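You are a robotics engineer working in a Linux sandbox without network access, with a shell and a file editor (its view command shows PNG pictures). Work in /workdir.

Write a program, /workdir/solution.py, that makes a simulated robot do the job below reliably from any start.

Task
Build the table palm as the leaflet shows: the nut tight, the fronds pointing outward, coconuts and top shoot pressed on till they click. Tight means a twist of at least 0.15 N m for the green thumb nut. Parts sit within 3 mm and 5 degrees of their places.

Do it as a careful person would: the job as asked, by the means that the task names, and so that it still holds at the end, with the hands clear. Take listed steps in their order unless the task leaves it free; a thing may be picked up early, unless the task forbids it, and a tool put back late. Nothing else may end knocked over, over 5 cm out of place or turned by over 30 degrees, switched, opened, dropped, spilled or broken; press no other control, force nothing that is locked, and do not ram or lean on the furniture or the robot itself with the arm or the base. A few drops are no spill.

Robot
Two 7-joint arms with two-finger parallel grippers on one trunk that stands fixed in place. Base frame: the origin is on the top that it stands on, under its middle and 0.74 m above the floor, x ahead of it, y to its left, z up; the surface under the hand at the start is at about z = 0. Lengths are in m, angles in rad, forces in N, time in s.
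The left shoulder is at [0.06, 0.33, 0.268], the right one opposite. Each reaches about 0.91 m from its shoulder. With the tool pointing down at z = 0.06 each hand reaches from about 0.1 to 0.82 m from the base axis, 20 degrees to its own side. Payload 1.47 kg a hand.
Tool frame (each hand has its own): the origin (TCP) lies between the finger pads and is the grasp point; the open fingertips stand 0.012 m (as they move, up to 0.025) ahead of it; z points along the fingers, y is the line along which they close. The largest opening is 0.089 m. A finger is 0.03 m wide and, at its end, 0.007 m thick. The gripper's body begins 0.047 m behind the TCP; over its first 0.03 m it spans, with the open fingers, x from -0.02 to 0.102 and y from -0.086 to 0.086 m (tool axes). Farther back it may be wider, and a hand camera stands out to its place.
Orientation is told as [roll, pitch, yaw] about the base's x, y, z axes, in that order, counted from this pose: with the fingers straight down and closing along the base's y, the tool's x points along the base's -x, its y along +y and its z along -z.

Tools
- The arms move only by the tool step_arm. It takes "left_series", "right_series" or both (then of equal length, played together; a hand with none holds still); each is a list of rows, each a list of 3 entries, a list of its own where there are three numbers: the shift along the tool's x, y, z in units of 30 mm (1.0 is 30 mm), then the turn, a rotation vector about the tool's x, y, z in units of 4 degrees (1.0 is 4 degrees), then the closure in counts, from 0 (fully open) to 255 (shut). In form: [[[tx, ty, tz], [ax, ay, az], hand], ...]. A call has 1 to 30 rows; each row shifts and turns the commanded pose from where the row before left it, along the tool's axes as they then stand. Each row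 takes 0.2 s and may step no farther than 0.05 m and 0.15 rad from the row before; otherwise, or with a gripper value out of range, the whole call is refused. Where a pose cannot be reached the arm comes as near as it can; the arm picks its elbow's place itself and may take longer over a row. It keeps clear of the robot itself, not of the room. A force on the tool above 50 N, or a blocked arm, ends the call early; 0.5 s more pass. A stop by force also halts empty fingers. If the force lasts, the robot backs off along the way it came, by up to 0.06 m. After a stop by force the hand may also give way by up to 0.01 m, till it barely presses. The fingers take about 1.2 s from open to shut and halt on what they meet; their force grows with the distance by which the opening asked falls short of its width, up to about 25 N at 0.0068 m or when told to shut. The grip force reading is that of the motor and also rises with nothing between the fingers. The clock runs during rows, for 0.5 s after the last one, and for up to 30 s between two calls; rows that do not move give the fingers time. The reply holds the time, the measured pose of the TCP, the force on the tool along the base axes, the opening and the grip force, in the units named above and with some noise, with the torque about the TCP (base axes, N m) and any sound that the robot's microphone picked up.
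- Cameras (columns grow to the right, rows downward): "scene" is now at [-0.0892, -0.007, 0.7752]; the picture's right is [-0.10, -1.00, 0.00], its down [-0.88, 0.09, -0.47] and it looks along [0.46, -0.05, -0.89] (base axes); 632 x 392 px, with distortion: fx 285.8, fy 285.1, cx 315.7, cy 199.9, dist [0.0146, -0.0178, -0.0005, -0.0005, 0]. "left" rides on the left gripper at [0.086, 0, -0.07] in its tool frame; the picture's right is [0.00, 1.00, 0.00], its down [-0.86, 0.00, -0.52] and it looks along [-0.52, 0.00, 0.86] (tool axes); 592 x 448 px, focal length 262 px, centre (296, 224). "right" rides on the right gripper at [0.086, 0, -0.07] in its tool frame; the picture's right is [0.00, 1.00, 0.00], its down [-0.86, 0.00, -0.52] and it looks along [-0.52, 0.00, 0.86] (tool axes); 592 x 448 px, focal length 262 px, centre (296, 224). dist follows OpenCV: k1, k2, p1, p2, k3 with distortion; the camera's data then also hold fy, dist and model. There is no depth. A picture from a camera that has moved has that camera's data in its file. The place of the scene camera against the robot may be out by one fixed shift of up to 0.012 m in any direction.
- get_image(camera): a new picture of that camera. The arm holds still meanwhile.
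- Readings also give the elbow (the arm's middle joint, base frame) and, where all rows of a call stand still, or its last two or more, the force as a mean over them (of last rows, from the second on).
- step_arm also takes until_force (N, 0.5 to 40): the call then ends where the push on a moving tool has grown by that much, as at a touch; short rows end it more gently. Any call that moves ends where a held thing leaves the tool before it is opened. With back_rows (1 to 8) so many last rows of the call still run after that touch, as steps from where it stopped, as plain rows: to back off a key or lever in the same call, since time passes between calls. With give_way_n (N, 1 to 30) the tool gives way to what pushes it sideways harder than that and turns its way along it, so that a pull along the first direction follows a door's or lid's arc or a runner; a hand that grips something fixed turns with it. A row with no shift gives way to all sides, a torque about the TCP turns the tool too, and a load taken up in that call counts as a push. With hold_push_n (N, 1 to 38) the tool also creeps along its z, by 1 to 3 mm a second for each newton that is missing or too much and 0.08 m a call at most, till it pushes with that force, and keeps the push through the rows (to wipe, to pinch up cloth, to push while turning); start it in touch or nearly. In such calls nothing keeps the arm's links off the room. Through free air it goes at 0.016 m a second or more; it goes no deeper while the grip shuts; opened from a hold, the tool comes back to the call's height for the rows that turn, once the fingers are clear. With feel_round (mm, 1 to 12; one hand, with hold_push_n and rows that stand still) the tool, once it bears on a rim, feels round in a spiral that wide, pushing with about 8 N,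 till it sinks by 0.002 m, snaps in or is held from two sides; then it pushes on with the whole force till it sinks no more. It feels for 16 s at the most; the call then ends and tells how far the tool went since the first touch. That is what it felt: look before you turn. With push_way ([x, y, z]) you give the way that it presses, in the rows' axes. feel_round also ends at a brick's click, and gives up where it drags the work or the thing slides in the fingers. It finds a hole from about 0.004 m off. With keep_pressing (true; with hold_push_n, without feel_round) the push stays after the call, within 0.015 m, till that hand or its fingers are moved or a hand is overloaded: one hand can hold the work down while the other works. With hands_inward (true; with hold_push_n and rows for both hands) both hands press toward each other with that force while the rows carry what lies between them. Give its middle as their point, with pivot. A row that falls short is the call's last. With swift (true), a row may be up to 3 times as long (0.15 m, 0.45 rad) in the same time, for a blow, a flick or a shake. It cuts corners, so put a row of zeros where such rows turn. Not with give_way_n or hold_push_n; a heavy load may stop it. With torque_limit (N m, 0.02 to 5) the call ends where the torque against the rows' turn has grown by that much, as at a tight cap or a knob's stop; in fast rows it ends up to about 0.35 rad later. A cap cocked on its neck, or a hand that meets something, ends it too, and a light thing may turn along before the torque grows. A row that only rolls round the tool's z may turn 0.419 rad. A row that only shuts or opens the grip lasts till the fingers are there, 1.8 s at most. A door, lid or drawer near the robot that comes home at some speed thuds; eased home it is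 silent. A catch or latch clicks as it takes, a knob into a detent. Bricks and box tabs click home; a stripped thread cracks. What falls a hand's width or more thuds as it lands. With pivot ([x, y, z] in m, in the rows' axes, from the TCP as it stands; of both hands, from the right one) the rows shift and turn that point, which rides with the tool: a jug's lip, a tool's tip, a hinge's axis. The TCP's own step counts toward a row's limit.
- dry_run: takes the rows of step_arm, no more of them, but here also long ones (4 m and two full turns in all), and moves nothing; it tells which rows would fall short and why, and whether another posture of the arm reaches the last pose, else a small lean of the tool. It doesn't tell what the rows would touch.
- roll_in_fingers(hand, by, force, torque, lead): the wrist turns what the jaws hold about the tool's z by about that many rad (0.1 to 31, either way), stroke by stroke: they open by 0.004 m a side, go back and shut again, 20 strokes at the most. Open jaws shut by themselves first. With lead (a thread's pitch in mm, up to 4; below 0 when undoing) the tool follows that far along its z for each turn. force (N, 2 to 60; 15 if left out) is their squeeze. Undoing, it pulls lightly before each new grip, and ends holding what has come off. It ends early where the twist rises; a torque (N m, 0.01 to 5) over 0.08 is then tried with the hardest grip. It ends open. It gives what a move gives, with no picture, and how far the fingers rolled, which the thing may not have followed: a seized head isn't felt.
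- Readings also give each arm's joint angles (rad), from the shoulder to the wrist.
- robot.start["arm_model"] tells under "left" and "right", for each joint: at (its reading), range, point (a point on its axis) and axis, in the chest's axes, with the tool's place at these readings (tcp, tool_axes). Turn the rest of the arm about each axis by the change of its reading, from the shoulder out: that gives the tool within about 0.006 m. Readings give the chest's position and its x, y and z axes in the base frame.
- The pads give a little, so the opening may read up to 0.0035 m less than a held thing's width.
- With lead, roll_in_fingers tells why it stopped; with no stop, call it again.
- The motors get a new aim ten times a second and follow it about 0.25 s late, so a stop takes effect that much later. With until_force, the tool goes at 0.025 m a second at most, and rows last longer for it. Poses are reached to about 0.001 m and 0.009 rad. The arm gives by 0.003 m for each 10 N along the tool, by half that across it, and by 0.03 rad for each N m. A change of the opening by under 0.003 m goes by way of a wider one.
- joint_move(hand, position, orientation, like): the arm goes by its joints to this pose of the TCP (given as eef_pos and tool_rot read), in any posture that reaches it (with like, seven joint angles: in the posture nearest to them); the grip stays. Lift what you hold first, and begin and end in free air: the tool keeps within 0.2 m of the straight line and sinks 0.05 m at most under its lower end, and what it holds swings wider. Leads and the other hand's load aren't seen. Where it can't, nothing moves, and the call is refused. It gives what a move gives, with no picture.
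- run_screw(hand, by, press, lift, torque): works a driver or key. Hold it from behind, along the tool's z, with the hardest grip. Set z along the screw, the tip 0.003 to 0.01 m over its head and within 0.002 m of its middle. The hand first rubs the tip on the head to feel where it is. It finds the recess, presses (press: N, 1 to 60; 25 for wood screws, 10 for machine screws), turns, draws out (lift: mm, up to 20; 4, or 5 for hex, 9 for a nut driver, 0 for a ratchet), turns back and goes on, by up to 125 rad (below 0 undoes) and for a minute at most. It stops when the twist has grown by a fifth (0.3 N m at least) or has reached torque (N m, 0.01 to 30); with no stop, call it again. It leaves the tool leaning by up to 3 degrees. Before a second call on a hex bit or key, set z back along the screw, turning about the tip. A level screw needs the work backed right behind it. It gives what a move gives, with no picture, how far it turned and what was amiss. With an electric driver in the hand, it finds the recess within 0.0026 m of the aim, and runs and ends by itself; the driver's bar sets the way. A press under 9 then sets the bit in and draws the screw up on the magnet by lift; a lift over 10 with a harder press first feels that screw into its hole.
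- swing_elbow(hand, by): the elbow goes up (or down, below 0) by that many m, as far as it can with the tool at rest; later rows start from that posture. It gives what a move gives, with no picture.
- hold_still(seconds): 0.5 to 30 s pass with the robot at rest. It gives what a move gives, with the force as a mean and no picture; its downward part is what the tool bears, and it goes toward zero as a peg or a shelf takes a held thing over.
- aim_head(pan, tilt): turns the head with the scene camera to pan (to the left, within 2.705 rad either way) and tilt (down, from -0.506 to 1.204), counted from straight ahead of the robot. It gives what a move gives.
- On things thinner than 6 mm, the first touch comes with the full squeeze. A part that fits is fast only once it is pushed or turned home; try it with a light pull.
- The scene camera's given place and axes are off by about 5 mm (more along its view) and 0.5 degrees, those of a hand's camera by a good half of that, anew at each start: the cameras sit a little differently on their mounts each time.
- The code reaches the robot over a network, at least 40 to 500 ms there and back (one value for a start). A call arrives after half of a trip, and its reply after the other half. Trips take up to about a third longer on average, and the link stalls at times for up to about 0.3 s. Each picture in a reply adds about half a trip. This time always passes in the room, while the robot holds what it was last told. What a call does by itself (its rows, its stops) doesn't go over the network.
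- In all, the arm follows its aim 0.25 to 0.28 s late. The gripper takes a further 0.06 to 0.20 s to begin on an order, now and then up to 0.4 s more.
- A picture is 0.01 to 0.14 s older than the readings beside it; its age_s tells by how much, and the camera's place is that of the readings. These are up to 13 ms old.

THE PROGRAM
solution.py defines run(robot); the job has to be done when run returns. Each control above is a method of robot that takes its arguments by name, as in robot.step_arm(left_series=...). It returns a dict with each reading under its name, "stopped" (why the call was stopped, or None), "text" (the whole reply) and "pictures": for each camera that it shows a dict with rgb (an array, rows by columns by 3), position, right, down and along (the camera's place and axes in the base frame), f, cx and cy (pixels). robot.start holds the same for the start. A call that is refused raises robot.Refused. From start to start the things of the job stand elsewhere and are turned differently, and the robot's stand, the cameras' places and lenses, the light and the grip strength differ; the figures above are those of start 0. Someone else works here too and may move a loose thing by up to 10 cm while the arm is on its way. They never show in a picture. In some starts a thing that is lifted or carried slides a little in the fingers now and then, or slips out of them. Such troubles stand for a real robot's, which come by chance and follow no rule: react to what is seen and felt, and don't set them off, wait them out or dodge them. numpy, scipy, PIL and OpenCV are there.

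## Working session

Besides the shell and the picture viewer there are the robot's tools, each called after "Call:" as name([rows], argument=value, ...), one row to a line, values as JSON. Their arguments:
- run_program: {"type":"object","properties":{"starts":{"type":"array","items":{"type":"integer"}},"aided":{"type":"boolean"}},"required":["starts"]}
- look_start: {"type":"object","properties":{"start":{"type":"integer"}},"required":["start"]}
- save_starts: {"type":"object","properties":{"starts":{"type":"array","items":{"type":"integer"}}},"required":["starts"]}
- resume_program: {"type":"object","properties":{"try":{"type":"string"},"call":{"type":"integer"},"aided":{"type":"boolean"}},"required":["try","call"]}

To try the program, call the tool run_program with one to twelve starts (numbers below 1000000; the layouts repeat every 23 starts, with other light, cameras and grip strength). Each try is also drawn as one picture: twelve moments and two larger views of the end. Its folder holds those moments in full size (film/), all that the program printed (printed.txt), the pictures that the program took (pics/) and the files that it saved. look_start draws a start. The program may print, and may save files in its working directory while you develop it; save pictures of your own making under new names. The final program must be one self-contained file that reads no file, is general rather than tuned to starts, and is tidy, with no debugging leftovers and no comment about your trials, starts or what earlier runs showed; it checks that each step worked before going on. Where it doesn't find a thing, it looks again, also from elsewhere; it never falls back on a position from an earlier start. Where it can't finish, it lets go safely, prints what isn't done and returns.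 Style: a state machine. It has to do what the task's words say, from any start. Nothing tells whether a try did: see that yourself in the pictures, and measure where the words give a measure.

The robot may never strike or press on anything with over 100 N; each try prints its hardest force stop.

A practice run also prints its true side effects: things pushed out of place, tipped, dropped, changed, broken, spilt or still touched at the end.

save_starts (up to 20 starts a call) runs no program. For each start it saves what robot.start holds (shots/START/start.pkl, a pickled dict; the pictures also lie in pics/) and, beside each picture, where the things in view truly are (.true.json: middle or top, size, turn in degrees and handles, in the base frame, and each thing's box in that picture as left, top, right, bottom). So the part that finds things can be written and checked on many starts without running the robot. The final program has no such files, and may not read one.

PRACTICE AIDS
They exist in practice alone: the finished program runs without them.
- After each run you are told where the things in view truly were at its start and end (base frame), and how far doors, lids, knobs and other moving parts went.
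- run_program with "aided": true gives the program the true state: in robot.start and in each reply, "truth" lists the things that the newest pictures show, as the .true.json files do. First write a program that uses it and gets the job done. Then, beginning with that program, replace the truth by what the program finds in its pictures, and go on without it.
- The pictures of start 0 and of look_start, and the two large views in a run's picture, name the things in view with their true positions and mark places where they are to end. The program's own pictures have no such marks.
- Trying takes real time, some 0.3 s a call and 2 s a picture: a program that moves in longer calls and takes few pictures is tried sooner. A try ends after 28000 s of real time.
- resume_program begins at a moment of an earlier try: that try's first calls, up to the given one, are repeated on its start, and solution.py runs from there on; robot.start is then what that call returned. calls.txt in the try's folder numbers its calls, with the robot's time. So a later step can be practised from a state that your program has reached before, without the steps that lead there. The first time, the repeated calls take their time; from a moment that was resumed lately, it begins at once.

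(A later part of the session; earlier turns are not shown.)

```bash
cd /workdir/dev; cat src/m_job.py
```

```text
# ---------------------------------------------------------------- the job

PATIENCE = 24
HOVER = 30 * MM
PECKS = sorted(((2.0 * MM * (x + y % 2 / 2), 1.5 * MM * y) for x in range(-2, 3) for y in range(-2, 3)),
               key=lambda peck: np.hypot(peck[0], 1.3 * peck[1]))[:19]
RACK_WEIGHT = 0.5


def wobbling(tool, pivot, sway):
    """Poses in which a tool rises by a tab's length while it rocks about a pivot."""
    return [shift(z=0.5 * MM * row) @ pivot @ turn(sway * np.sin(row * 36 * DEG), sway * np.sin(row * 72 * DEG))
            @ inverse(pivot) @ tool for row in range(1, 31)]


class Job:
    """The state machine: each state is a method that gives the next one."""

    def __init__(self, robot):
        self.robot = robot
        self.arms = [Arm(robot, side) for side in ("left", "right")]
        self.table = Table(self.arms)
        self.leads, self.clues, self.surveys = [], [], 0
        self.part, self.seats, self.views, self.step = None, [], [], None
        self.arm = self.hold = None
        self.most_built = self.fruitless = 0
        self.tight = self.inspected = False
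        self.palm, self.troubles = "unsure", []

    def run(self):
        state = self.wake
        state = dev_restore(self) or state  #D
        while state:
            try:
                dev_state(self, state)  #D
                state = state()
            except Exception as trouble:
                dev_trouble(self, trouble)  #D
                self.troubles.append(f"{state.__name__}: {trouble}")
                self.fruitless += 1
                state = self.recover if self.fruitless < PATIENCE + 6 else None
        self.report()

    def report(self):
        undone = {shape.name: count - len(self.table.those("built", shape)) for shape, count in KIT.items()}
        undone = [f"{count} {name} not built in" for name, count in undone.items() if count]
        undone += ["nut not tight"] * (not self.tight)
        print(f"Not done: {', '.join(undone)}. Troubles: {self.troubles[-3:]}" if undone else "The palm is built.")

    # ---- getting about

    def use(self, arm):
        """Makes this arm the working one and parks the other."""
        self.table.park(self.table.other(arm))
        self.arm = arm

    def travel(self, arm, goal):
        laden = self.hold and arm is self.arm
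        load = carry(inverse(self.hold.pose), skin(self.part.shape.solids, 0.01)) if laden else None
        path = self.table.way_to(arm, goal, self.table.relief(), load)
        if path is None:
            raise Setback("no way there")
        if spoilt(arm.play(path, settle=2)):
            raise Setback("stopped on the way")

    def nearest_arm(self, place):
        return min(self.arms, key=lambda arm: abs(norm(place[:2] - arm.shoulder[:2]) - 0.42) - 0.1 * (arm is self.arm))

    def pictures(self, target, radius, count, arm=None, apart=60 * DEG):
        """Close pictures of a thing from different sides, by the other arm if this one can't take them."""
        arm, views = arm or self.nearest_arm(target), []
        for hand in (arm, self.table.other(arm)):
            if len(views) < count:
                self.use(hand)
                looks = self.table.views_of(hand, target, radius, 0.11 + 0.6 * radius, apart)
                views += itertools.islice(looks, count - len(views))
        return views

    # ---- finding things

    def wake(self):
        """Raises both hands and learns how their cameras sit."""
        before = {arm: View(self.robot.start["pictures"][arm.side], arm) for arm in self.arms}
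        play_together({arm: straight(arm.aim, frame([*arm.aim[:2, 3], SURVEY_HEIGHT], arm.aim[:3, :3]))
                       for arm in self.arms}, 2)
        for arm in self.arms:
            calibrate(arm, [before[arm], arm.look()])
        return self.survey

    def survey(self):
        """Scans the whole table for the parts that are lacking."""
        for arm in self.arms if self.surveys else ():
            self.table.park(arm)
        trios, unmapped = survey(self.arms, SURVEYS[self.surveys % len(SURVEYS)]), not self.table.parts
        self.surveys, self.fruitless = self.surveys + 1, self.fruitless + 2 * (not unmapped)
        self.table.forget_strangers()
        play_together({arm: arm.arc(arm.parking) for arm in self.arms})
        dev_lock()  #D
        scans = [Scan(trio) for trio in trios]
        if unmapped:
            self.table.map_clutter(scans)
        self.leads += find_parts(scans, self.table.lacking(), self.table.parts, self.table.relief())
        self.follow_leads()
        if unmapped:
            self.table.map_clutter(scans)
        return self.choose

    def follow_leads(self):
        for part in best_of(self.leads, self.table.lacking(), self.table.parts):
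            log("found", part.shape.name, round(part.score, 2), (part.middle * 1000).round(), "tilt %.0f" % (angle_between(part.pose[:3, 2], UP) / DEG))  #D
            self.leads.remove(part)
            self.table.admit(part)

    def seek(self):
        """Scans the table round the place where a part was last known to be."""
        place, lacking, scans, finds = self.clues.pop(), self.table.lacking(), [], []
        self.use(self.nearest_arm(place))
        for scan in itertools.islice(self.table.scans_of(self.arm, place), 3):
            scans.append(scan)
            finds = find_parts(scans, lacking, self.table.parts, self.table.relief())
            if sum(part.score > SURE for part in finds) >= sum(lacking.values()):
                break
        self.leads += finds
        return self.choose

    def miss(self, part, place):
        """A part is not where it should be: either it has moved, or it never was one."""
        if part.confirmed or part.score > SURE:
            self.table.parts.remove(part)
            self.clues.append(place)
        else:
            part.state = "stranger"

    def locate_palm(self):
        """Measures where the palm stands and how its highest disc is turned."""
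        top = keystone(self.table)
        target = carry(top.pose, (0, 0, ROD_TOP - 0.04)) if top.shape is BASE else top.middle
        views = self.pictures(target, 0.05, 4 if top.shape is BASE else 3, self.arm, 100 * DEG)
        if not views:
            raise Setback("no view of the palm")
        upright = shift(*top.pose[:2, 3], top.pose[2, 3] * (top.shape is not BASE)) @ turn(z=heading(top.pose[:, 0]))
        pose = disc_sighting(top.shape, upright, views)
        dev_show("palm", views, Part(top.shape, pose)); log("palm %.2f" % merit(top.shape, pose, views), (difference(pose, top.pose) * np.repeat([1000, 1 / DEG], 3)).round(1))  #D
        if merit(top.shape, pose, views) < PRESENT:
            return self.seek_palm
        move_palm(self.table, pose, 1.5 * MM)
        top.state, self.palm = "built", "measured"
        return self.choose

    def seek_palm(self):
        """Looks from well above for a palm that is not where it stood."""
        top = keystone(self.table)
        self.use(self.nearest_arm(top.middle))
        self.table.rise(self.arm)
        views = list(itertools.islice(self.table.overviews_of(self.arm, np.r_[top.pose[:2, 3], 0.14]), 3))
        if not views:
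            raise Setback("no view of the palm")
        score, pose = max((search(top.shape, top.middle + way, views, 0.04, slice(1), top.pose[2, 3])
                           for way in grid((-0.07, 0, 0.07), (-0.07, 0, 0.07), (0,))), key=first)
        log("sought palm %.2f" % score, None if pose is None else (difference(pose, top.pose) * 1000).round(1))  #D
        self.palm = "unsure"
        if score > LIKELY:
            move_palm(self.table, shift(*(pose - top.pose)[:2, 3]) @ top.pose)
        else:
            self.miss(top, top.middle)
        return self.choose

    # ---- deciding

    def choose(self):
        """Picks the part that is next, or one that has to be moved out of the way first."""
        shape, self.step = shape_due(self.table), None
        built = len(self.table.those("built"))
        self.fruitless = 0 if built > self.most_built else self.fruitless + 1
        self.most_built = max(built, self.most_built)
        if built > DEV_LIMIT: return self.finish  #D
        if self.fruitless > PATIENCE or (shape is None and self.inspected):
            return self.finish
        if self.palm in ("unsure", "lost") and BASE not in self.table.lacking():
            return self.locate_palm if self.palm == "unsure" else self.seek_palm
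        if shape in (SHOOT, None) and not self.inspected:
            return self.inspect
        if self.clues:
            return self.seek
        self.follow_leads()
        loose = self.table.those("loose", shape)
        if not loose:
            return self.survey
        if shape is BASE:
            return self.locate_palm
        seats = free_seats(self.table, shape)
        if shape is FROND:
            covered = [covered_by(self.table, shape, seat) for seat in seats]
        else:
            covered = [covered_by(self.table, shape, seats[0]) if shape in (COLLAR, CROWN) else set()] * len(seats)
        options = []
        for part in loose:
            harmless = [seat for seat, parts in zip(seats, covered) if parts <= {part}]
            step = harmless and Planner(self.table, part, harmless).first_step()
            if step:
                options.append((step.cost + 0.5 * (step.arm is not self.arm) - self.urgency(part, step), part, harmless, step))
        if options:
            _, self.part, self.seats, self.step = min(options, key=first)
        else:
            self.part, self.seats = self.stumbling_block(loose, seats, set().union(*covered))
        return self.locate

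    def urgency(self, part, step):
        """Parts that lie near the palm or need several holds go first, while there is most room."""
        distance = norm(part.middle[:2] - self.table.those("built", BASE)[0].middle[:2])
        return 6 * max(1 - distance / 0.25, 0) + 5 * (step.length - 2)

    def stumbling_block(self, loose, seats, covered):
        """With no plan for any part that is due: the part to turn to instead, and its seats (none: move it away)."""
        for part in loose:
            if not part.confirmed:
                return part, seats
        neighbours = [other for other in self.table.those("loose") for part in loose
                      if 0 < norm(other.middle - part.middle) < other.shape.radius + part.shape.radius + 0.05]
        for part in [*covered, *neighbours]:
            if Planner(self.table, part).first_step():
                return part, []
        return loose[self.fruitless % len(loose)], seats

    # ---- taking a part

    def locate(self):
        part = self.part
        self.views = self.pictures(part.middle, part.shape.radius, 2, self.step and self.step.arm)
        score, pose = sighted_near(part, self.views) if self.views else (0, None)
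        log("locate %.2f survey %.2f" % (score, part.score))  #D
        dev_show("locate %.2f" % score, self.views, Part(part.shape, part.pose if pose is None else pose))  #D
        if score < (LIKELY if part.confirmed or part.score > SURE else 0.32):
            self.miss(part, part.middle)
            return self.choose
        part.pose, part.score, part.confirmed = settled(part.shape, pose, self.views), score, True
        return self.plan

    def plan(self):
        self.step = Planner(self.table, self.part, self.seats).first_step()
        if self.step is None:
            raise Setback(f"no way to take the {self.part.shape.name}")
        return self.take

    def take(self):
        part, step, arm = self.part, self.step, self.step.arm
        dev_step(self)  #D
        righting = inverse(part.pose) @ step.pose
        self.use(arm)
        arm.set_gap(step.hold.opening)
        self.travel(arm, shift(*step.way_out) @ step.tool)
        if norm(step.way_out) > 1.3 * STAND_OFF:
            arm.glide(shift(*STAND_OFF * unit(step.way_out)) @ step.tool, 0.01, settle=2, until_force=5)
        view = arm.look()
        log("hover %.2f" % merit(part.shape, part.pose, [view])); before = part.pose  #D
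        if merit(part.shape, part.pose, [view]) < max(PRESENT, 0 if part.failures else 0.48 * part.score):
            dev_show("gone", [view], part)  #D
            arm.glide(shift(*step.way_out) @ step.tool)
            raise Setback(f"the {part.shape.name} is not as it was seen")
        part.pose = settled(part.shape, part.pose, self.views + [view, view])
        dev_show("hover", [view], part); log("  refit", (difference(part.pose, before) * np.repeat([1000, 1 / DEG], 3)).round(1))  #D
        step.pose = part.pose @ righting
        self.grasp(step)
        part.state, self.hold = "held", step.hold
        watch_hold(part.shape, self.hold, arm.look())
        return self.lift

    def lift(self):
        """Draws the part up. If its rack comes along, sets that back and works the part out with a wobble."""
        arm, step, gripped = self.arm, self.step, self.arm.aim
        for sway in (0, 2.5 * DEG, 4 * DEG):
            path = wobbling(gripped, step.pose @ shift(z=6 * MM), sway) if sway else [gripped]
            reply = arm.play(path + straight(path[-1], shift(*step.way_out) @ gripped, 0.01))
            if spoilt(reply) or not self.hold.agrees_with(arm.gap):
                raise Setback("the part did not come up")
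            if self.part.shape not in PLUGGED or arm.load() < RACK_WEIGHT:
                return self.proceed
            arm.glide(gripped, 4 * MM, until_force=4)
        self.let_go("loose", step.pose)
        raise Setback("the part sticks in its rack")

    def grasp(self, step):
        """Closes in on the part and grips it; draws back if that fails."""
        arm, hold = step.arm, step.hold
        if arm.close_in(step.tool):
            arm.set_gap(SHUT)
            arm.play([arm.aim], settle=0)
            log("gap %.1f of %.1f" % (arm.gap * 1000, hold.width * 1000), (difference(arm.pose, step.tool) * 1000).round(1))  #D
            if hold.agrees_with(arm.gap):
                offset = carry(inverse(arm.pose) @ step.pose, hold.centre) - carry(inverse(hold.pose), hold.centre)
                hold.pose = hold.pose @ shift(*-offset * (1, 0, 1))
                return
            dev_show("bad grip", [arm.look()], Part(self.part.shape, step.pose))  #D
            arm.set_gap(hold.opening)
        arm.glide(shift(*step.way_out) @ step.tool, 0.01)
        raise Setback("the grip failed")

    def proceed(self):
        """Decides where the held part goes next."""
        self.step = None
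        if self.fruitless > PATIENCE + 2:
            return self.lower
        self.use(self.arm)
        if self.hold.failures < 2 and self.fruitless <= PATIENCE and self.palm != "lost":
            self.step = Planner(self.table, self.part, self.seats).next_step(self.arm, self.hold)
        self.step = self.step or Planner(self.table, self.part).put_down(self.arm, self.hold)
        if self.step is None:
            return self.lower
        dev_step(self)  #D
        return {"mount": self.bring, "put down": self.put_down, "hand over": self.hand_over}[self.step.kind]

    def look_at_hold(self):
        if not self.hold.agrees_with(self.arm.gap):
            raise Setback("the part has left the fingers")
        view = self.arm.look()
        watch_hold(self.part.shape, self.hold, view)
        self.part.pose = self.arm.pose @ inverse(self.hold.pose)
        return view

    def let_go(self, state, pose):
        """Opens the fingers and draws them up, off the part."""
        arm, width = self.arm, max(self.arm.gap, self.hold.width)
        arm.set_gap(min(width + NARROW, OPEN))
        self.part.state, self.part.pose, self.hold, self.inspected = state, pose, None, False
        arm.move_by(0.012 * way_up(arm.aim), 4 * MM, settle=0)
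        arm.move_by(0.028 * way_up(arm.aim), settle=2)

    # ---- changing the hold

    def put_down(self):
        self.travel(self.arm, shift(z=0.025) @ self.step.tool)
        self.look_at_hold()
        if self.arm.close_in(shift(z=2 * MM) @ self.step.tool, 3):
            self.arm.move_by(-5 * MM * UP, 1 * MM, until_force=2)
        if self.height() > 22 * MM:
            self.table.clutter[footprint(carry(self.step.pose, self.part.shape.corners))] = self.height()
            self.arm.move_by(0.02 * UP)
            raise Setback("something is in the way")
        self.let_go("loose", self.step.pose)
        return self.choose

    def lower(self):
        """With no plan for the held part: sets it down on whatever is under it."""
        self.arm.move_by(-self.arm.aim[2, 3] * UP, 5 * MM, until_force=3)
        self.let_go("loose", self.arm.pose @ inverse(self.hold.pose))
        return self.choose

    def hand_over(self):
        part, step, giver, taker = self.part, self.step, self.arm, self.step.arm
        self.travel(giver, step.pose @ self.hold.pose)
        self.look_at_hold()
        giver.close_in(step.pose @ self.hold.pose)
        taker.set_gap(step.hold.opening)
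        in_the_way = [carry(giver.pose, solid) for solid in hand_solids(giver.gap)]
        try:
            self.travel(taker, step.tool @ shift(z=-FAR_OFF))
            views = [taker.look().without(in_the_way)]
            if spoilt(taker.glide(step.tool @ shift(z=-STAND_OFF), 0.01, settle=2, until_force=5)):
                raise Setback("the hands can't meet")
            views.append(taker.look().without(in_the_way))
            expected = giver.pose @ inverse(self.hold.pose)
            step.pose = refine(part.shape, expected, views, (0.002,) * 3 + (0.04,) * 3, WIDE_REACH)
            dev_show("meet", views, Part(part.shape, step.pose)); log("meet %.2f" % merit(part.shape, step.pose, views), (difference(step.pose, expected) * np.repeat([1000, 1 / DEG], 3)).round(1))  #D
            self.grasp(step)
        except Setback:
            if norm(taker.aim[:3, 3] - step.tool[:3, 3]) < 0.7 * FAR_OFF:
                taker.glide(step.tool @ shift(z=-FAR_OFF))
            raise
        giver.set_gap(min(self.hold.width + WIDE, OPEN))
        self.arm, self.hold = taker, step.hold
        giver.move_by(-STAND_OFF * giver.aim[:3, 2])
        giver.move_by((STAND_OFF - FAR_OFF) * giver.aim[:3, 2], 0.03)
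        self.use(taker)
        self.look_at_hold()
        return self.proceed

    # ---- building a part in

    def height(self):
        """How far the held part is over the place that it goes to."""
        return (self.arm.pose @ inverse(self.hold.pose))[2, 3] - self.step.pose[2, 3]

    def sink_to(self, height, step, force, **options):
        reply = self.arm.move_by((height - self.height()) * UP, step, until_force=force, **options)
        log("  sunk", (difference(self.arm.pose @ inverse(self.hold.pose), self.step.pose) * 1000).round(1))  #D
        if not self.hold.agrees_with(self.arm.gap):
            raise Setback("the part has left the fingers")
        return reply

    def clicked(self):
        sounds = [word for word in self.arm.heard if word in ("snap", "click", "pop")]
        return bool(sounds) and sounds[-1] != "pop"

    def bring(self):
        """Carries the part over its seat."""
        entry = entry_height(self.part.shape, self.step.pose)
        self.travel(self.arm, shift(z=entry + HOVER) @ self.step.tool)
        if self.palm_has_moved(self.look_at_hold().without(self.part.solids)):
            self.fruitless += 1
            return self.proceed
        self.arm.heard = []
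        if not self.arm.close_in(shift(z=entry + 4 * MM) @ self.step.tool):
            return self.back_out
        return self.enter

    def palm_has_moved(self, view):
        """Checks that the palm stands as it did, and follows it if it has slid or turned."""
        top = keystone(self.table)
        pose = disc_sighting(top.shape, top.pose, [view])
        score, change = merit(top.shape, pose, [view]), difference(pose, top.pose)
        log("target %.2f/%.2f" % (score, merit(top.shape, top.pose, [view])), (change * np.repeat([1000, 1 / DEG], 3)).round(1)); dev_show("target", [view], Part(top.shape, pose))  #D
        if 0 < score < PRESENT and self.palm != "measured":
            self.palm, self.step = "lost", None
            raise Setback("the palm is not where it stood")
        slid = norm(change[:2]) > 3 * MM and score > max(merit(top.shape, top.pose, [view]) + 0.2, 0.3)
        unturned = frame(pose[:3, 3], top.pose[:3, :3])
        spun = (self.part.shape in (COCONUT, FROND) and abs(change[5]) > 2 * DEG and
                hole_evidence(top.shape, pose, [view]) > max(hole_evidence(top.shape, unturned, [view]) + 0.12, 0.3))
        if slid or spun:
            motion = move_palm(self.table, pose if slid else frame(top.pose[:3, 3], pose[:3, :3]))
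            self.seats = motion @ np.array(self.seats)
        self.palm = "seen"
        return slid or spun

    def enter(self):
        """Gets the part onto the rod or into its hole; while it meets the rim, tries again a little aside."""
        shape, arm = self.part.shape, self.arm
        entry = entry_height(shape, self.step.pose)
        inside, depth = entry - (2 * MM if shape is NUT else min(5 * MM, entry / 2)), max(entry - 0.012, -3 * MM)
        log("over seat", (difference(arm.pose @ inverse(self.hold.pose), self.step.pose) * 1000).round(1))  #D
        aside, rim = turn(z=heading(arm.aim[:, 1]) - 90 * DEG), -np.inf
        for number, peck in enumerate(PECKS if self.part.failures else PECKS[:7]):
            if number:
                lifted = shift(z=max(rim, entry) + 3 * MM - self.height()) @ arm.aim
                tool = shift(*carry(aside, (*peck, 0))) @ self.step.tool
                arm.play([lifted, lifted, frame([*tool[:2, 3], lifted[2, 3]], tool[:3, :3])], settle=1)
            self.sink_to(depth, 1.5 * MM, 4)
            rim = max(rim, self.height())
            if inside < self.height() and (not number or self.height() < rim - 1 * MM):
                self.sink_to(depth, 1.5 * MM, 9)
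            if self.height() <= inside:
                log("entered at peck", number, np.round(np.array(peck) * 1000, 1))  #D
                self.palm = "unsure" if number > 2 else self.palm
                return self.screw if shape is NUT else self.seat
        self.palm = "unsure"
        return self.back_out

    def seat(self):
        """Slides the part down and pushes it home."""
        shape, felt = self.part.shape, self.clicked()
        for _ in range(3):
            if self.height() > 9 * MM:
                self.sink_to(6 * MM, 5 * MM, 12, settle=0)
        for force in (4, 10):
            if not felt or self.height() > 1.2 * MM or (shape in CLICKING and not self.clicked()):
                stopped = self.sink_to(-(2 + 0.5 * force) * MM, 1 * MM, force)["stopped"]
                felt = stopped or self.arm.force[2] > 0.7 * force or self.clicked()
        if not felt or self.height() > 3.5 * MM:
            return self.back_out
        self.let_go("built", self.step.pose @ DROOP if shape is FROND else self.step.pose)
        return self.check

    def back_out(self):
        entry = entry_height(self.part.shape, self.step.pose)
        self.arm.move_by((entry + HOVER - self.height()) * UP, 5 * MM)
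        raise Setback("the part did not go in")

    def screw(self):
        """Runs the nut down in strokes with a light grip, then tightens it slowly with the hardest."""
        arm, width = self.arm, self.hold.width
        least, most = twist_range(self.table, arm)
        self.step.kind, turned, resisting = "screw", 0.0, False
        while turned < 80 and self.hold.agrees_with(arm.gap):
            twist = arm.twist
            angle = np.clip(twist - least, 0.3, 1.0 if resisting else 7.0)
            arm.move_by(-(LEAD * angle / (2 * np.pi) + 0.5 * MM) * UP, settle=0)
            reply = arm.roll(angle, 0.04 if resisting else 0.3, torque_limit=1.5 * TIGHT if resisting else 0.1)
            turned += max(twist - arm.twist, 1.0)
            log("  stroke %.2f turned %.1f height %.1f" % (angle, turned, self.height() * 1000))  #D
            if resisting and (reply["stopped"] or abs(reply[arm.side + "_moment"][2]) > 1.2 * TIGHT):
                self.tight = True
                self.let_go("built", self.step.pose)
                return self.check
            resisting = bool(reply["stopped"]) or (turned > 50 and not resisting)
            level = max(arm.pose[2, 3], self.step.tool[2, 3])
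            arm.set_gap(width + NARROW)
            start = min(max(arm.twist, least + 1.0), most) if resisting else most
            arm.roll(arm.twist - start, 0.41, settle=2)
            arm.aim = arm.pose
            arm.close_in(tool_pose((*self.step.pose[:2, 3], level), tool_angles(arm.aim)[0]))
            arm.set_gap(SHUT if resisting else width - 4 * MM)
        raise Setback("the nut does not get tight")

    # ---- checking

    def check(self):
        """Looks whether the part is in its seat."""
        part, clicked = self.part, self.clicked()
        if not in_place(part, sighting(part, [self.arm.look()])) and not self.verify(part):
            return self.choose
        if part.shape in (COLLAR, NUT):
            self.palm = "unsure"
        return self.press if part.shape in CLICKING and not clicked else self.choose

    def verify(self, part):
        """Takes a good look at a part that should be built in; if it isn't, it is loose again."""
        views = self.pictures(part.middle, part.shape.radius, 3, self.arm)
        pose = sighting(part, views) if views else part.pose
        if in_place(part, pose):
            return True
        if pose is None:
            self.miss(part, part.middle)
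        else:
            part.state, part.pose = "loose", pose
        self.palm, self.tight = "unsure", self.tight and part.shape is not NUT
        return False

    def press(self):
        """Presses a part that has not clicked with the shut fingertips."""
        arm, pose = pressing_pose(self.table, self.part)
        self.use(arm)
        arm.set_gap(SHUT)
        self.travel(arm, shift(z=0.02) @ pose)
        arm.heard = []
        arm.close_in(shift(z=4 * MM) @ pose)
        for force in (15, 30):
            if not self.clicked():
                arm.glide(shift(z=-(4 + 0.4 * force) * MM) @ pose, 1.5 * MM, until_force=force)
        arm.glide(shift(z=0.03) @ pose, 5 * MM, settle=2)
        if not self.clicked():
            self.part.state = "loose"
            raise Setback("no click")
        return self.choose

    def inspect(self):
        """Looks the fronds and the top shoot over."""
        views = self.pictures(self.table.those("built", NUT)[0].middle + 0.02 * UP, 0.16, 3, self.arm, 110 * DEG)
        for part in self.table.those("built", FROND) + self.table.those("built", SHOOT):
            if views and not in_place(part, sighting(part, views)):
                self.verify(part)
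        self.inspected = True
        return self.choose

    # ---- setbacks and the end

    def recover(self):
        """Goes on with the part if it is still held; otherwise looks for it."""
        part, step, self.step = self.part, self.step, None
        if step:
            part.failures.append(step)
        if not self.hold:
            return self.choose
        arm = self.arm
        arm.play([arm.aim] * 2, settle=0)
        kind, place = step and step.kind, arm.pose[:3, 3]
        if self.hold.agrees_with(arm.gap) and kind != "screw":
            self.hold.failures += 1
            return self.proceed
        if kind in ("mount", "screw") and norm(place[:2] - step.tool[:2, 3]) < 0.01:
            self.let_go("built", step.pose)
            return self.check
        self.let_go("loose", part.pose)
        self.miss(part, place)
        return self.choose

    def finish(self):
        for arm in self.arms:
            self.table.park(arm)
        return None


def run(robot):
    robot = Recorder(robot)  #D
    Job(robot).run()
```

```bash
cd /workdir/dev; cat src/j_plan.py
```

```text
# ---------------------------------------------------------------- ways to hold a part

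@dataclass(eq=False)
class Grip:
    """Where the fingers close on a shape (mm, degrees): about `centre`, along the y axis as turned by `axes`.

    The fingertips go `depth` past the centre but stay above `floor`; `slides` move them along the tool's x.
    As they close, the fingers may right the part by one of the `rolls`."""
    centre: tuple
    width: float
    floor: float
    tilts: tuple
    slides: tuple = (0,)
    spin_step: float = 15
    depth: float = 6
    mounts: bool = True
    cost: float = 0.0
    axes: np.ndarray = field(default_factory=turn)
    rolls: tuple = (0,)


def carrying(centre, width, spin_step=30, slides=(0,), **more):
    """A grip from any side that serves to move or turn a part, but not to mount it."""
    return Grip(centre, width, 1.8, tuple(range(-180, 180, 15)), slides, spin_step, mounts=False, **more)


LEANING = tuple(range(-30, 61, 10))
GRIPS = {
    **{ring: [Grip((0, 0, 11.4), width, 1.8, (-27, -31, -35, -37, 54), (-9, 3, 6), 30), carrying((0, 0, 11.4), width)]
       for ring, width in zip(RINGS, (50.2, 42.2, 34.8))},
    COLLAR: [Grip((0, 0, 20), 21.6, 11, (0, -12, 12, -24, 24, -34, 45), (-7, 0, 7), depth=8),
             carrying((0, 0, 20), 21.6), carrying((0, 0, 4), 69.6, depth=4)],
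    CROWN: [Grip((0, 0, 21), 28, 15.8, (0, -10, 10, -22, 22, -34, 34), (-9, -4, 0, 4, 9)),
            carrying((0, 0, 7), 84.8, cost=2)],
    NUT: [Grip((0, 0, 13), 25.2, 3, (0,), depth=7), carrying((0, 0, 13), 25.2, depth=4)],
    COCONUT: [Grip((0, 0, 16), 20.4, 9.5, LEANING, (-7, 0, 7)), carrying((0, 0, 16), 20.4, 15)],
    SHOOT: [Grip((0, 0, 30), 19, 9, LEANING, (-7, 0, 7), 60, 10), carrying((0, 0, 8), 13.6, 15, (-9, 0, 9)),
            carrying((0, 0, 34), 19, 60, (-9, 0, 9))],
    FROND: [Grip((-1, 0, 31), 5.8, 0, (-32, 32), (-10, 10), 180, 3, rolls=(0, -16, 16)),
            Grip((0, 0, 23), 9.2, 14.5, (-10, 0, 10), (0,), 180, 7, cost=2),
            carrying((0, 0, 16), 5.8, 180, (-9, 0, 9), depth=5, rolls=(0, -22, 22)),
            carrying((53, 0, 44.2), 8, 180, axes=turn(y=5 * DEG) @ turn(x=-90 * DEG), cost=0.3, rolls=(0, -20, 20)),
            carrying((53, 0, 42), 31.4, 180, cost=1.5),
            carrying((0, 0, 18), 15.8, 180, (-9, -5, 5, 9), axes=turn(z=90 * DEG), cost=1.5)]}
UNSEEN_BULK = {FROND: [np.vstack([grid((x,), (-width, width), heights) for x, width, heights in (
    (0, 0.1, (28, 31)), (10, 2.9, (31, 33.5)), (18, 5.3, (34, 38)), (34, 10.2, (40, 43)))]) * MM]}


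@dataclass(eq=False)
class Hold:
    """A pose of the tool in a part's frame. Holds of one family differ only by the part's symmetry."""
    grip: Grip
    pose: np.ndarray
    cost: float
    family: tuple
    opening: float = 0.0
    misread: np.ndarray = None
    merit: float = 0.0
    failures: int = 0

    @property
    def width(self):
        return self.grip.width * MM

    @property
    def centre(self):
        return np.multiply(self.grip.centre, MM)

    def agrees_with(self, gap):
        return max(self.width - 7 * MM, 2 * MM) < gap < self.width + 6.5 * MM


def holds(grip, lying=None):
    """The ways to apply a grip, the fingertips as deep as its floor and the table under a part `lying` so allow."""
    found, width = [], grip.width * MM
    corners = grid((-0.0155, 0.0155), (-width / 2 - 0.007, width / 2 + 0.007), (0,))
    origin = shift(*np.multiply(grip.centre, MM)) @ grip.axes
    for spun, tilt in itertools.product(np.arange(0, 360, grip.spin_step), grip.tilts):
        centred = origin @ tool_pose((0, 0, 0), spun * DEG, tilt * DEG)
        limits, awkward = [(centred, grip.floor * MM)] if centred[2, 2] < -0.3 else [], 0.0
        if lying is not None:
            world = lying @ centred
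            if world[2, 2] > -0.4 or abs(world[2, 1]) > 0.45:
                continue
            limits.append((world, 1.8 * MM))
            awkward = 1.2 * (1 + world[2, 2]) + 3 * abs(world[2, 1])
        for slide in grip.slides:
            ends = corners - (slide * MM, 0, 0)
            depth = min([grip.depth * MM] + [(carry(pose, ends)[:, 2].min() - floor) / -pose[2, 2] for pose, floor in limits])
            if depth > 1.4 * MM:
                cost = grip.cost + 0.25 * (grip.depth - depth / MM) + 0.03 * abs(slide) + awkward
                family = (grip.centre, grip.mounts, tilt, slide, spun if grip.spin_step == 180 else 0)
                found.append(Hold(grip, centred @ shift(-slide * MM, 0, depth - fingertip(width)), cost, family))
    return found


@lru_cache(maxsize=None)
def shape_points(shape):
    return skin(shape.solids + UNSEEN_BULK.get(shape, []), 2.5 * MM)


def points_of(parts):
    return np.vstack([np.zeros((0, 3))] + [carry(part.pose, shape_points(part.shape)) for part in parts])


def hand_distance(tool, gap, points, way=(0, 0, 0), enough=5 * MM):
    """About how near the hand comes to these points, at this pose and while it moves straight from it by `way`."""
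    local = np.float32(tool[:3, :3].T) @ np.float32(points - tool[:3, 3]).T
    nearest = enough
    for solid in hand_solids(round(gap, 4)):
        swept = np.vstack([solid, solid + way @ tool[:3, :3]])
        near = local
        for axis, low, high in zip(range(3), swept.min(0) - enough, swept.max(0) + enough):
            near = near[:, (near[axis] > low) & (near[axis] < high)]
        if near.size:
            faces = ConvexHull(swept).equations
            nearest = min(nearest, (faces[:, :3] @ near + faces[:, 3:]).max(0).min())
        if nearest < 0:
            break
    return nearest


def fits(shape, hold):
    """Whether the fingers reach the gripped faces without meeting the rest of the part."""
    return hand_distance(hold.pose, hold.width + 1.2 * MM, shape_points(shape)) > 0


def hands_agree(giving, taking):
    """Whether two hands can hold a part together, and each draw straight back from it."""
    if angle_between(giving.pose[:3, 2], taking.pose[:3, 2]) < 55 * DEG:
        return False
    for moving, resting in ((taking, giving), (giving, taking)):
        points = carry(resting.pose, np.vstack(hand_points(round(resting.width, 3))))
        for gap in (moving.width, min(moving.width + WIDE, OPEN)):
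            if hand_distance(moving.pose, gap, points, -STAND_OFF * moving.pose[:3, 2]) < 3.5 * MM:
                return False
    return True


# ---------------------------------------------------------------- planning a part's way to its seat

WIDE, NARROW, STAND_OFF, FAR_OFF = 14 * MM, 7 * MM, 40 * MM, 110 * MM
MOST_CHANGES, HOPELESS, ROOMY = 3, 40, 8 * MM


def way_up(tool):
    """The steepest way up on which the pads slide along what lies between them."""
    return unit(UP - tool[2, 1] * tool[:3, 1])


@dataclass(eq=False)
class Step:
    """Take, put down, hand over or mount: by which arm and hold, where the part is then, and what follows."""
    kind: str
    cost: float
    arm: Arm
    hold: Hold
    pose: np.ndarray
    then: "Step" = None
    way_out: np.ndarray = None
    room: float = ROOMY

    @property
    def tool(self):
        return self.pose @ self.hold.pose

    @property
    def length(self):
        return 1 + (self.then.length if self.then else 0)

    def followed_by(self, step):
        self.then, self.cost = step, self.cost + step.cost
        return self

    def repeats(self, other):
        change = difference(self.tool, other.tool)
        return self.arm is other.arm and norm(change[:3]) < 0.03 and norm(change[3:]) < 30 * DEG

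    def likeness(self, other):
        return (0.4 * (self.arm is other.arm) + 1.5 * self.repeats(other) + 0.4 * (self.hold.grip is other.hold.grip)
                + 0.8 * (self.hold.family == other.hold.family))


def cheapest(steps):
    return min(filter(None, steps), key=lambda step: step.cost, default=None)


def simplest(plans):
    """The first of the plans that is not hopeless; if all are, the best of them."""
    best = None
    for plan in plans:
        best = cheapest([best, plan])
        if best and best.cost < HOPELESS:
            break
    return best


class Planner:
    """Finds the steps that bring a part to one of these seats or, with no seats, to a free place on the table."""

    def __init__(self, table, part, seats=()):
        self.table, self.part, self.shape, self.seats = table, part, part.shape, np.array(seats)
        self.others = [other for other in table.parts if other is not part]
        self.built = [other for other in self.others if other.state == "built"]
        self.ground = Relief(table.clutter, table.feet)
        self.loose, self.all = table.relief(part, *self.built), table.relief(part)
        self.known = {}

    def first_step(self):
        return simplest(self.take(self.part.pose, changes) for changes in range(MOST_CHANGES + 1))

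    def next_step(self, arm, hold):
        return simplest(self.onward(arm, hold, changes) for changes in range(MOST_CHANGES + 1))

    def ease(self):
        """2 if the part can be taken with room to spare, 1 if only just, 0 if not at all."""
        ease = 0
        for step in self.takes(self.part.pose):
            ease = 1 + (step.room > ROOMY / 2)
            if ease == 2:
                break
        return ease

    def remembered(self, key, work, *arguments):
            self.known[key] = work(*arguments)

    def burdened(self, step):
        """The step, made dearer by its likeness to those that have failed, and hopeless if it has failed twice."""
        failures = [failed for failed in self.part.failures if failed.kind == step.kind]
        step.cost += sum(map(step.likeness, failures)) + HOPELESS * (sum(map(step.repeats, failures)) // 2)
        return step

    def surroundings(self, pose):
        points = np.vstack([points_of(self.others), skin([TRUNK_PLATE], 0.005)])
        return points[norm(points[:, :2] - pose[:2, 3]) < 0.3]

    def clear_way(self, step, lying):
        """Finds the opening and the way by which the hand gets to the part `lying` so, and out with it."""
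        tool, hold, own = step.tool, step.hold, carry(lying, shape_points(self.shape))
        near = self.remembered(lying.tobytes(), self.surroundings, lying)
        gaps = [min(hold.width + play, OPEN) for play in (WIDE, NARROW)]
        ways = STAND_OFF * way_up(tool), -0.05 * tool[:3, 2], -0.11 * tool[:3, 2]
        for (narrow, gap), (number, way) in itertools.product(enumerate(gaps), enumerate(ways)):
            passed = np.array([shift(*share * way) @ tool for share in np.linspace(0, 1, 5)])
            if (self.ground.hand_clearance(passed, gap).min() > 0
                    and (own[:, 2].min() > 0.04 or self.all.clearance(own + way, 0) > 0)
                    and self.all.hand_clearance(passed[-1:], gap)[0] > 0
                    and hand_distance(tool, gap, own, way) > 1 * MM and hand_distance(tool, gap, near, way) > 1.2 * MM
                    and np.isfinite(self.table.judge(step.arm, passed[-1:], gap, self.all)[0])):
                hold.opening, step.way_out = gap, way
                step.room = hand_distance(tool, gap, near[near[:, 2] > 0.12], way, ROOMY)
                step.cost += 0.8 * narrow + 0.5 * number + 0.1 * ((ROOMY - step.room) / MM) ** 2
                return True
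        return False

    def takes(self, lying, mounting_only=False):
        """Yields the ways to take the part `lying` so: the best of each family and arm, best first."""
        options, plugged = [], lying[2, 2] > np.cos(6 * DEG)
        for grip in GRIPS[self.shape]:
            for roll in grip.rolls if grip.mounts or not mounting_only else ():
                centre = shift(*np.multiply(grip.centre, MM))
                pose = lying @ centre @ turn(x=roll * DEG) @ inverse(centre)
                if roll and (plugged or carry(pose, self.shape.corners)[:, 2].min() < -5 * MM):
                    continue
                applied = [hold for hold in holds(grip, pose) if fits(self.shape, hold)]
                for arm in self.table.arms if applied else ():
                    tools = pose @ np.array([hold.pose for hold in applied])
                    costs = self.table.judge(arm, tools, applied[0].width + NARROW, self.ground)
                    costs += (0.3 if grip.mounts else 0.1) * abs(roll) + 3 * (arm.postures(shift(z=0.2) @ tools)[1] < 0)
                    options += [self.burdened(Step("take", cost + hold.cost, arm, copy.copy(hold), pose))
                                for cost, hold in zip(costs, applied) if np.isfinite(cost)]
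        served = set()
        for step in sorted(options, key=lambda option: option.cost):
            if (step.arm, step.hold.family) not in served and self.clear_way(step, lying):
                served.add((step.arm, step.hold.family))
                yield step

    def take(self, pose, changes):
        """The best take from which the part gets there with so many changes of hold."""
        best, successes = None, 0
        for step in self.takes(pose, len(self.seats) and not changes):
            if best and (step.cost > best.cost + 1 and step.room == ROOMY or successes > (2 if changes else 12)):
                break
            onward = self.remembered((step.arm, step.hold.family, changes), self.onward, step.arm, step.hold, changes)
            if onward:
                best, successes = cheapest([best, step.followed_by(onward)]), successes + 1
        return best

    def onward(self, arm, hold, changes):
        if not len(self.seats):
            return self.put_down(arm, hold)
        if not changes:
            return self.mount(arm, hold) if hold.grip.mounts else None
        return cheapest([self.put_down(arm, hold, changes), self.hand_over(arm, hold, changes)])

    def mount(self, arm, hold):
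        tools = self.seats @ hold.pose
        above = shift(z=ROD_TOP + 0.03 - min(self.seats[0][2, 3], 0.17))
        costs = self.table.judge(arm, tools, hold.width + NARROW, self.loose)
        costs = (costs + self.table.judge(arm, above @ tools, hold.width, self.loose)) / 2 + 1.5 * (1 + tools[:, 2, 2])
        if self.shape is FROND:
            leaves = carry(self.seats, FROND.middle)
            costs += sum(3 * np.maximum(1 - norm(leaves[:, :2] - other.middle[:2]) / 0.16, 0)
                         for other in self.others if other.state == "loose")
        points = self.remembered("built", points_of, self.built)
        steps = [self.burdened(Step("mount", cost, arm, hold, seat)) for cost, seat in zip(costs, self.seats)
                 if np.isfinite(cost)]
        best = None
        for step in sorted(steps, key=lambda option: option.cost):
            if best and best.cost <= step.cost:
                break
            room = hand_distance(step.tool, hold.width, points, 0.03 * UP, 6 * MM)
            if room > 0:
                room = min(room, 1 * MM + hand_distance(step.tool, hold.width + NARROW, points, 0.03 * UP))
            if room > (2 * MM if hold.misread is None else 0.5 * MM):
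                step.cost += 0.12 * (6 - room / MM) ** 2
                best = cheapest([best, step])
        return best

    def free_spots(self):
        """Clear places on the table, near the palm but not under its fronds."""
        blocked = (np.maximum(self.all.heights, self.all.columns) > 0) | ~self.table.top
        room = ndimage.distance_transform_edt(~blocked) * CELL - self.shape.radius
        spots = MAP_CORNER + (np.argwhere(room[::5, ::5] > 0.012) * 5 + 0.5) * CELL
        distances = norm(spots - self.built[0].pose[:2, 3])
        costs = np.abs(distances - 0.27) * np.where(distances < 0.27, 8, 2) + 30 * np.maximum(0.06 - room[cells(spots)], 0)
        costs += sum(15 * np.maximum(0.27 - norm(spots - arm.shoulder[:2]), 0) for arm in self.table.arms)
        chosen = []
        for spot in spots[np.argsort(costs)]:
            if len(chosen) < 6 and all(norm(spot - other) > 0.1 for other in chosen):
                chosen.append(spot)
        return chosen

    def put_down(self, arm, hold, changes=0):
        """Where to put the part down so that it can be taken better; with no `changes`, just anywhere."""
        hand = carry(hold.pose, np.vstack(hand_solids(round(hold.width + NARROW, 4))))
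        symmetry = self.shape.period or 15 * DEG
        for rest in self.shape.rests:
            downs = [carry(turn(z=angle), unit(np.array(rest, float))) for angle in np.arange(0, 6.28, symmetry)]
            down = max(downs, key=lambda down: down @ hold.pose[:3, 2] - 3 * abs(down @ hold.pose[:3, 1]))
            lie = self.shape.resting(down)
            if (rest is IN_RACK or down @ hold.pose[:3, 2] < 0.4 or abs(down @ hold.pose[:3, 1]) > 0.45
                    or carry(lie, hand)[:, 2].min() < 0.8 * MM):
                continue
            for order, spot in enumerate(self.remembered("spots", self.free_spots)):
                poses = np.array([shift(*spot) @ turn(z=yaw * DEG) @ lie for yaw in range(0, 360, 20)])
                costs = self.table.judge(arm, poses @ hold.pose, hold.width + NARROW, self.all) + 0.2 * order
                steps = [self.burdened(Step("put down", cost + 1, arm, hold, pose))
                         for cost, pose in zip(costs, poses) if np.isfinite(cost)]
                for step in sorted(steps, key=lambda option: option.cost)[:3]:
                    if not changes:
                        return step
                    again = self.remembered((step.pose.tobytes(), changes), self.take, step.pose, changes - 1)
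                    if again:
                        return step.followed_by(again)
                if steps and (changes > 1 or order > 2):
                    break
        return None

    def hand_over(self, arm, hold, changes):
        if self.shape is COCONUT:
            return None
        other, steps = self.table.other(arm), []
        for taking in self.remembered("in the air", self.holds_in_the_air):
            if len(steps) < 3 and (taking.grip.mounts or changes > 1) and hands_agree(hold, taking):
                onward = self.remembered((other, taking.family, changes - 1), self.onward, other, taking, changes - 1)
                meeting = onward and self.meeting(arm, hold, taking)
                if meeting:
                    steps.append(self.burdened(meeting.followed_by(onward)))
        return cheapest(steps)

    def holds_in_the_air(self):
        found = []
        for hold in sorted((hold for grip in GRIPS[self.shape] for hold in holds(grip)), key=lambda hold: hold.cost):
            hold.opening = min(hold.width + WIDE, OPEN)
            if fits(self.shape, hold) and hand_distance(hold.pose, hold.opening, shape_points(self.shape),
                                                        -STAND_OFF * hold.pose[:3, 2]) > 1.5 * MM:
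                found.append(hold)
        return found

    def meeting(self, arm, giving, taking):
        """Where in the air one arm best holds the part for the other."""
        other, one, two = self.table.other(arm), giving.pose[:3, 2], taking.pose[:3, 2]
        across = unit(one - two)
        between = unit(one + two) if norm(one + two) > 0.1 else unit(np.cross(across, giving.pose[:3, 1] + 0.01))
        level = frame(axes=Rotation.align_vectors([(0, -arm.outward, 0), (0, 0, -1)], [across, between])[0].as_matrix())
        poses = np.array([shift(*place) @ turn(z=yaw * DEG) @ turn(x=lean * DEG) @ turn(y=swing * DEG) @ level
                          @ shift(*-self.shape.middle)
                          for place in grid((0.3, 0.4, 0.5), (0,), (0.25, 0.36))
                          for yaw in (-30, 0, 30) for lean in (-20, 0, 20) for swing in range(-90, 91, 30)])
        costs = np.zeros(len(poses))
        for back, (hand, hold) in itertools.product((0, FAR_OFF), ((arm, giving), (other, taking))):
            left = np.isfinite(costs)
            if not left.any():
                return None
            tools = poses[left] @ hold.pose @ shift(z=-back)
            costs[left] += self.table.judge(hand, tools, OPEN, self.all) / 2 + 1.5 * np.maximum(tools[:, 2, 2] + 0.4, 0)
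            costs[left] += np.where(self.all.hand_clearance(tools, OPEN) < 0.04, np.inf, 0)
        best = costs.argmin()
        if np.isinf(costs[best]):
            return None
        step = Step("hand over", costs[best] + 2 + taking.cost, other, copy.copy(taking), poses[best])
        step.way_out = -STAND_OFF * step.tool[:3, 2]
        return step
```

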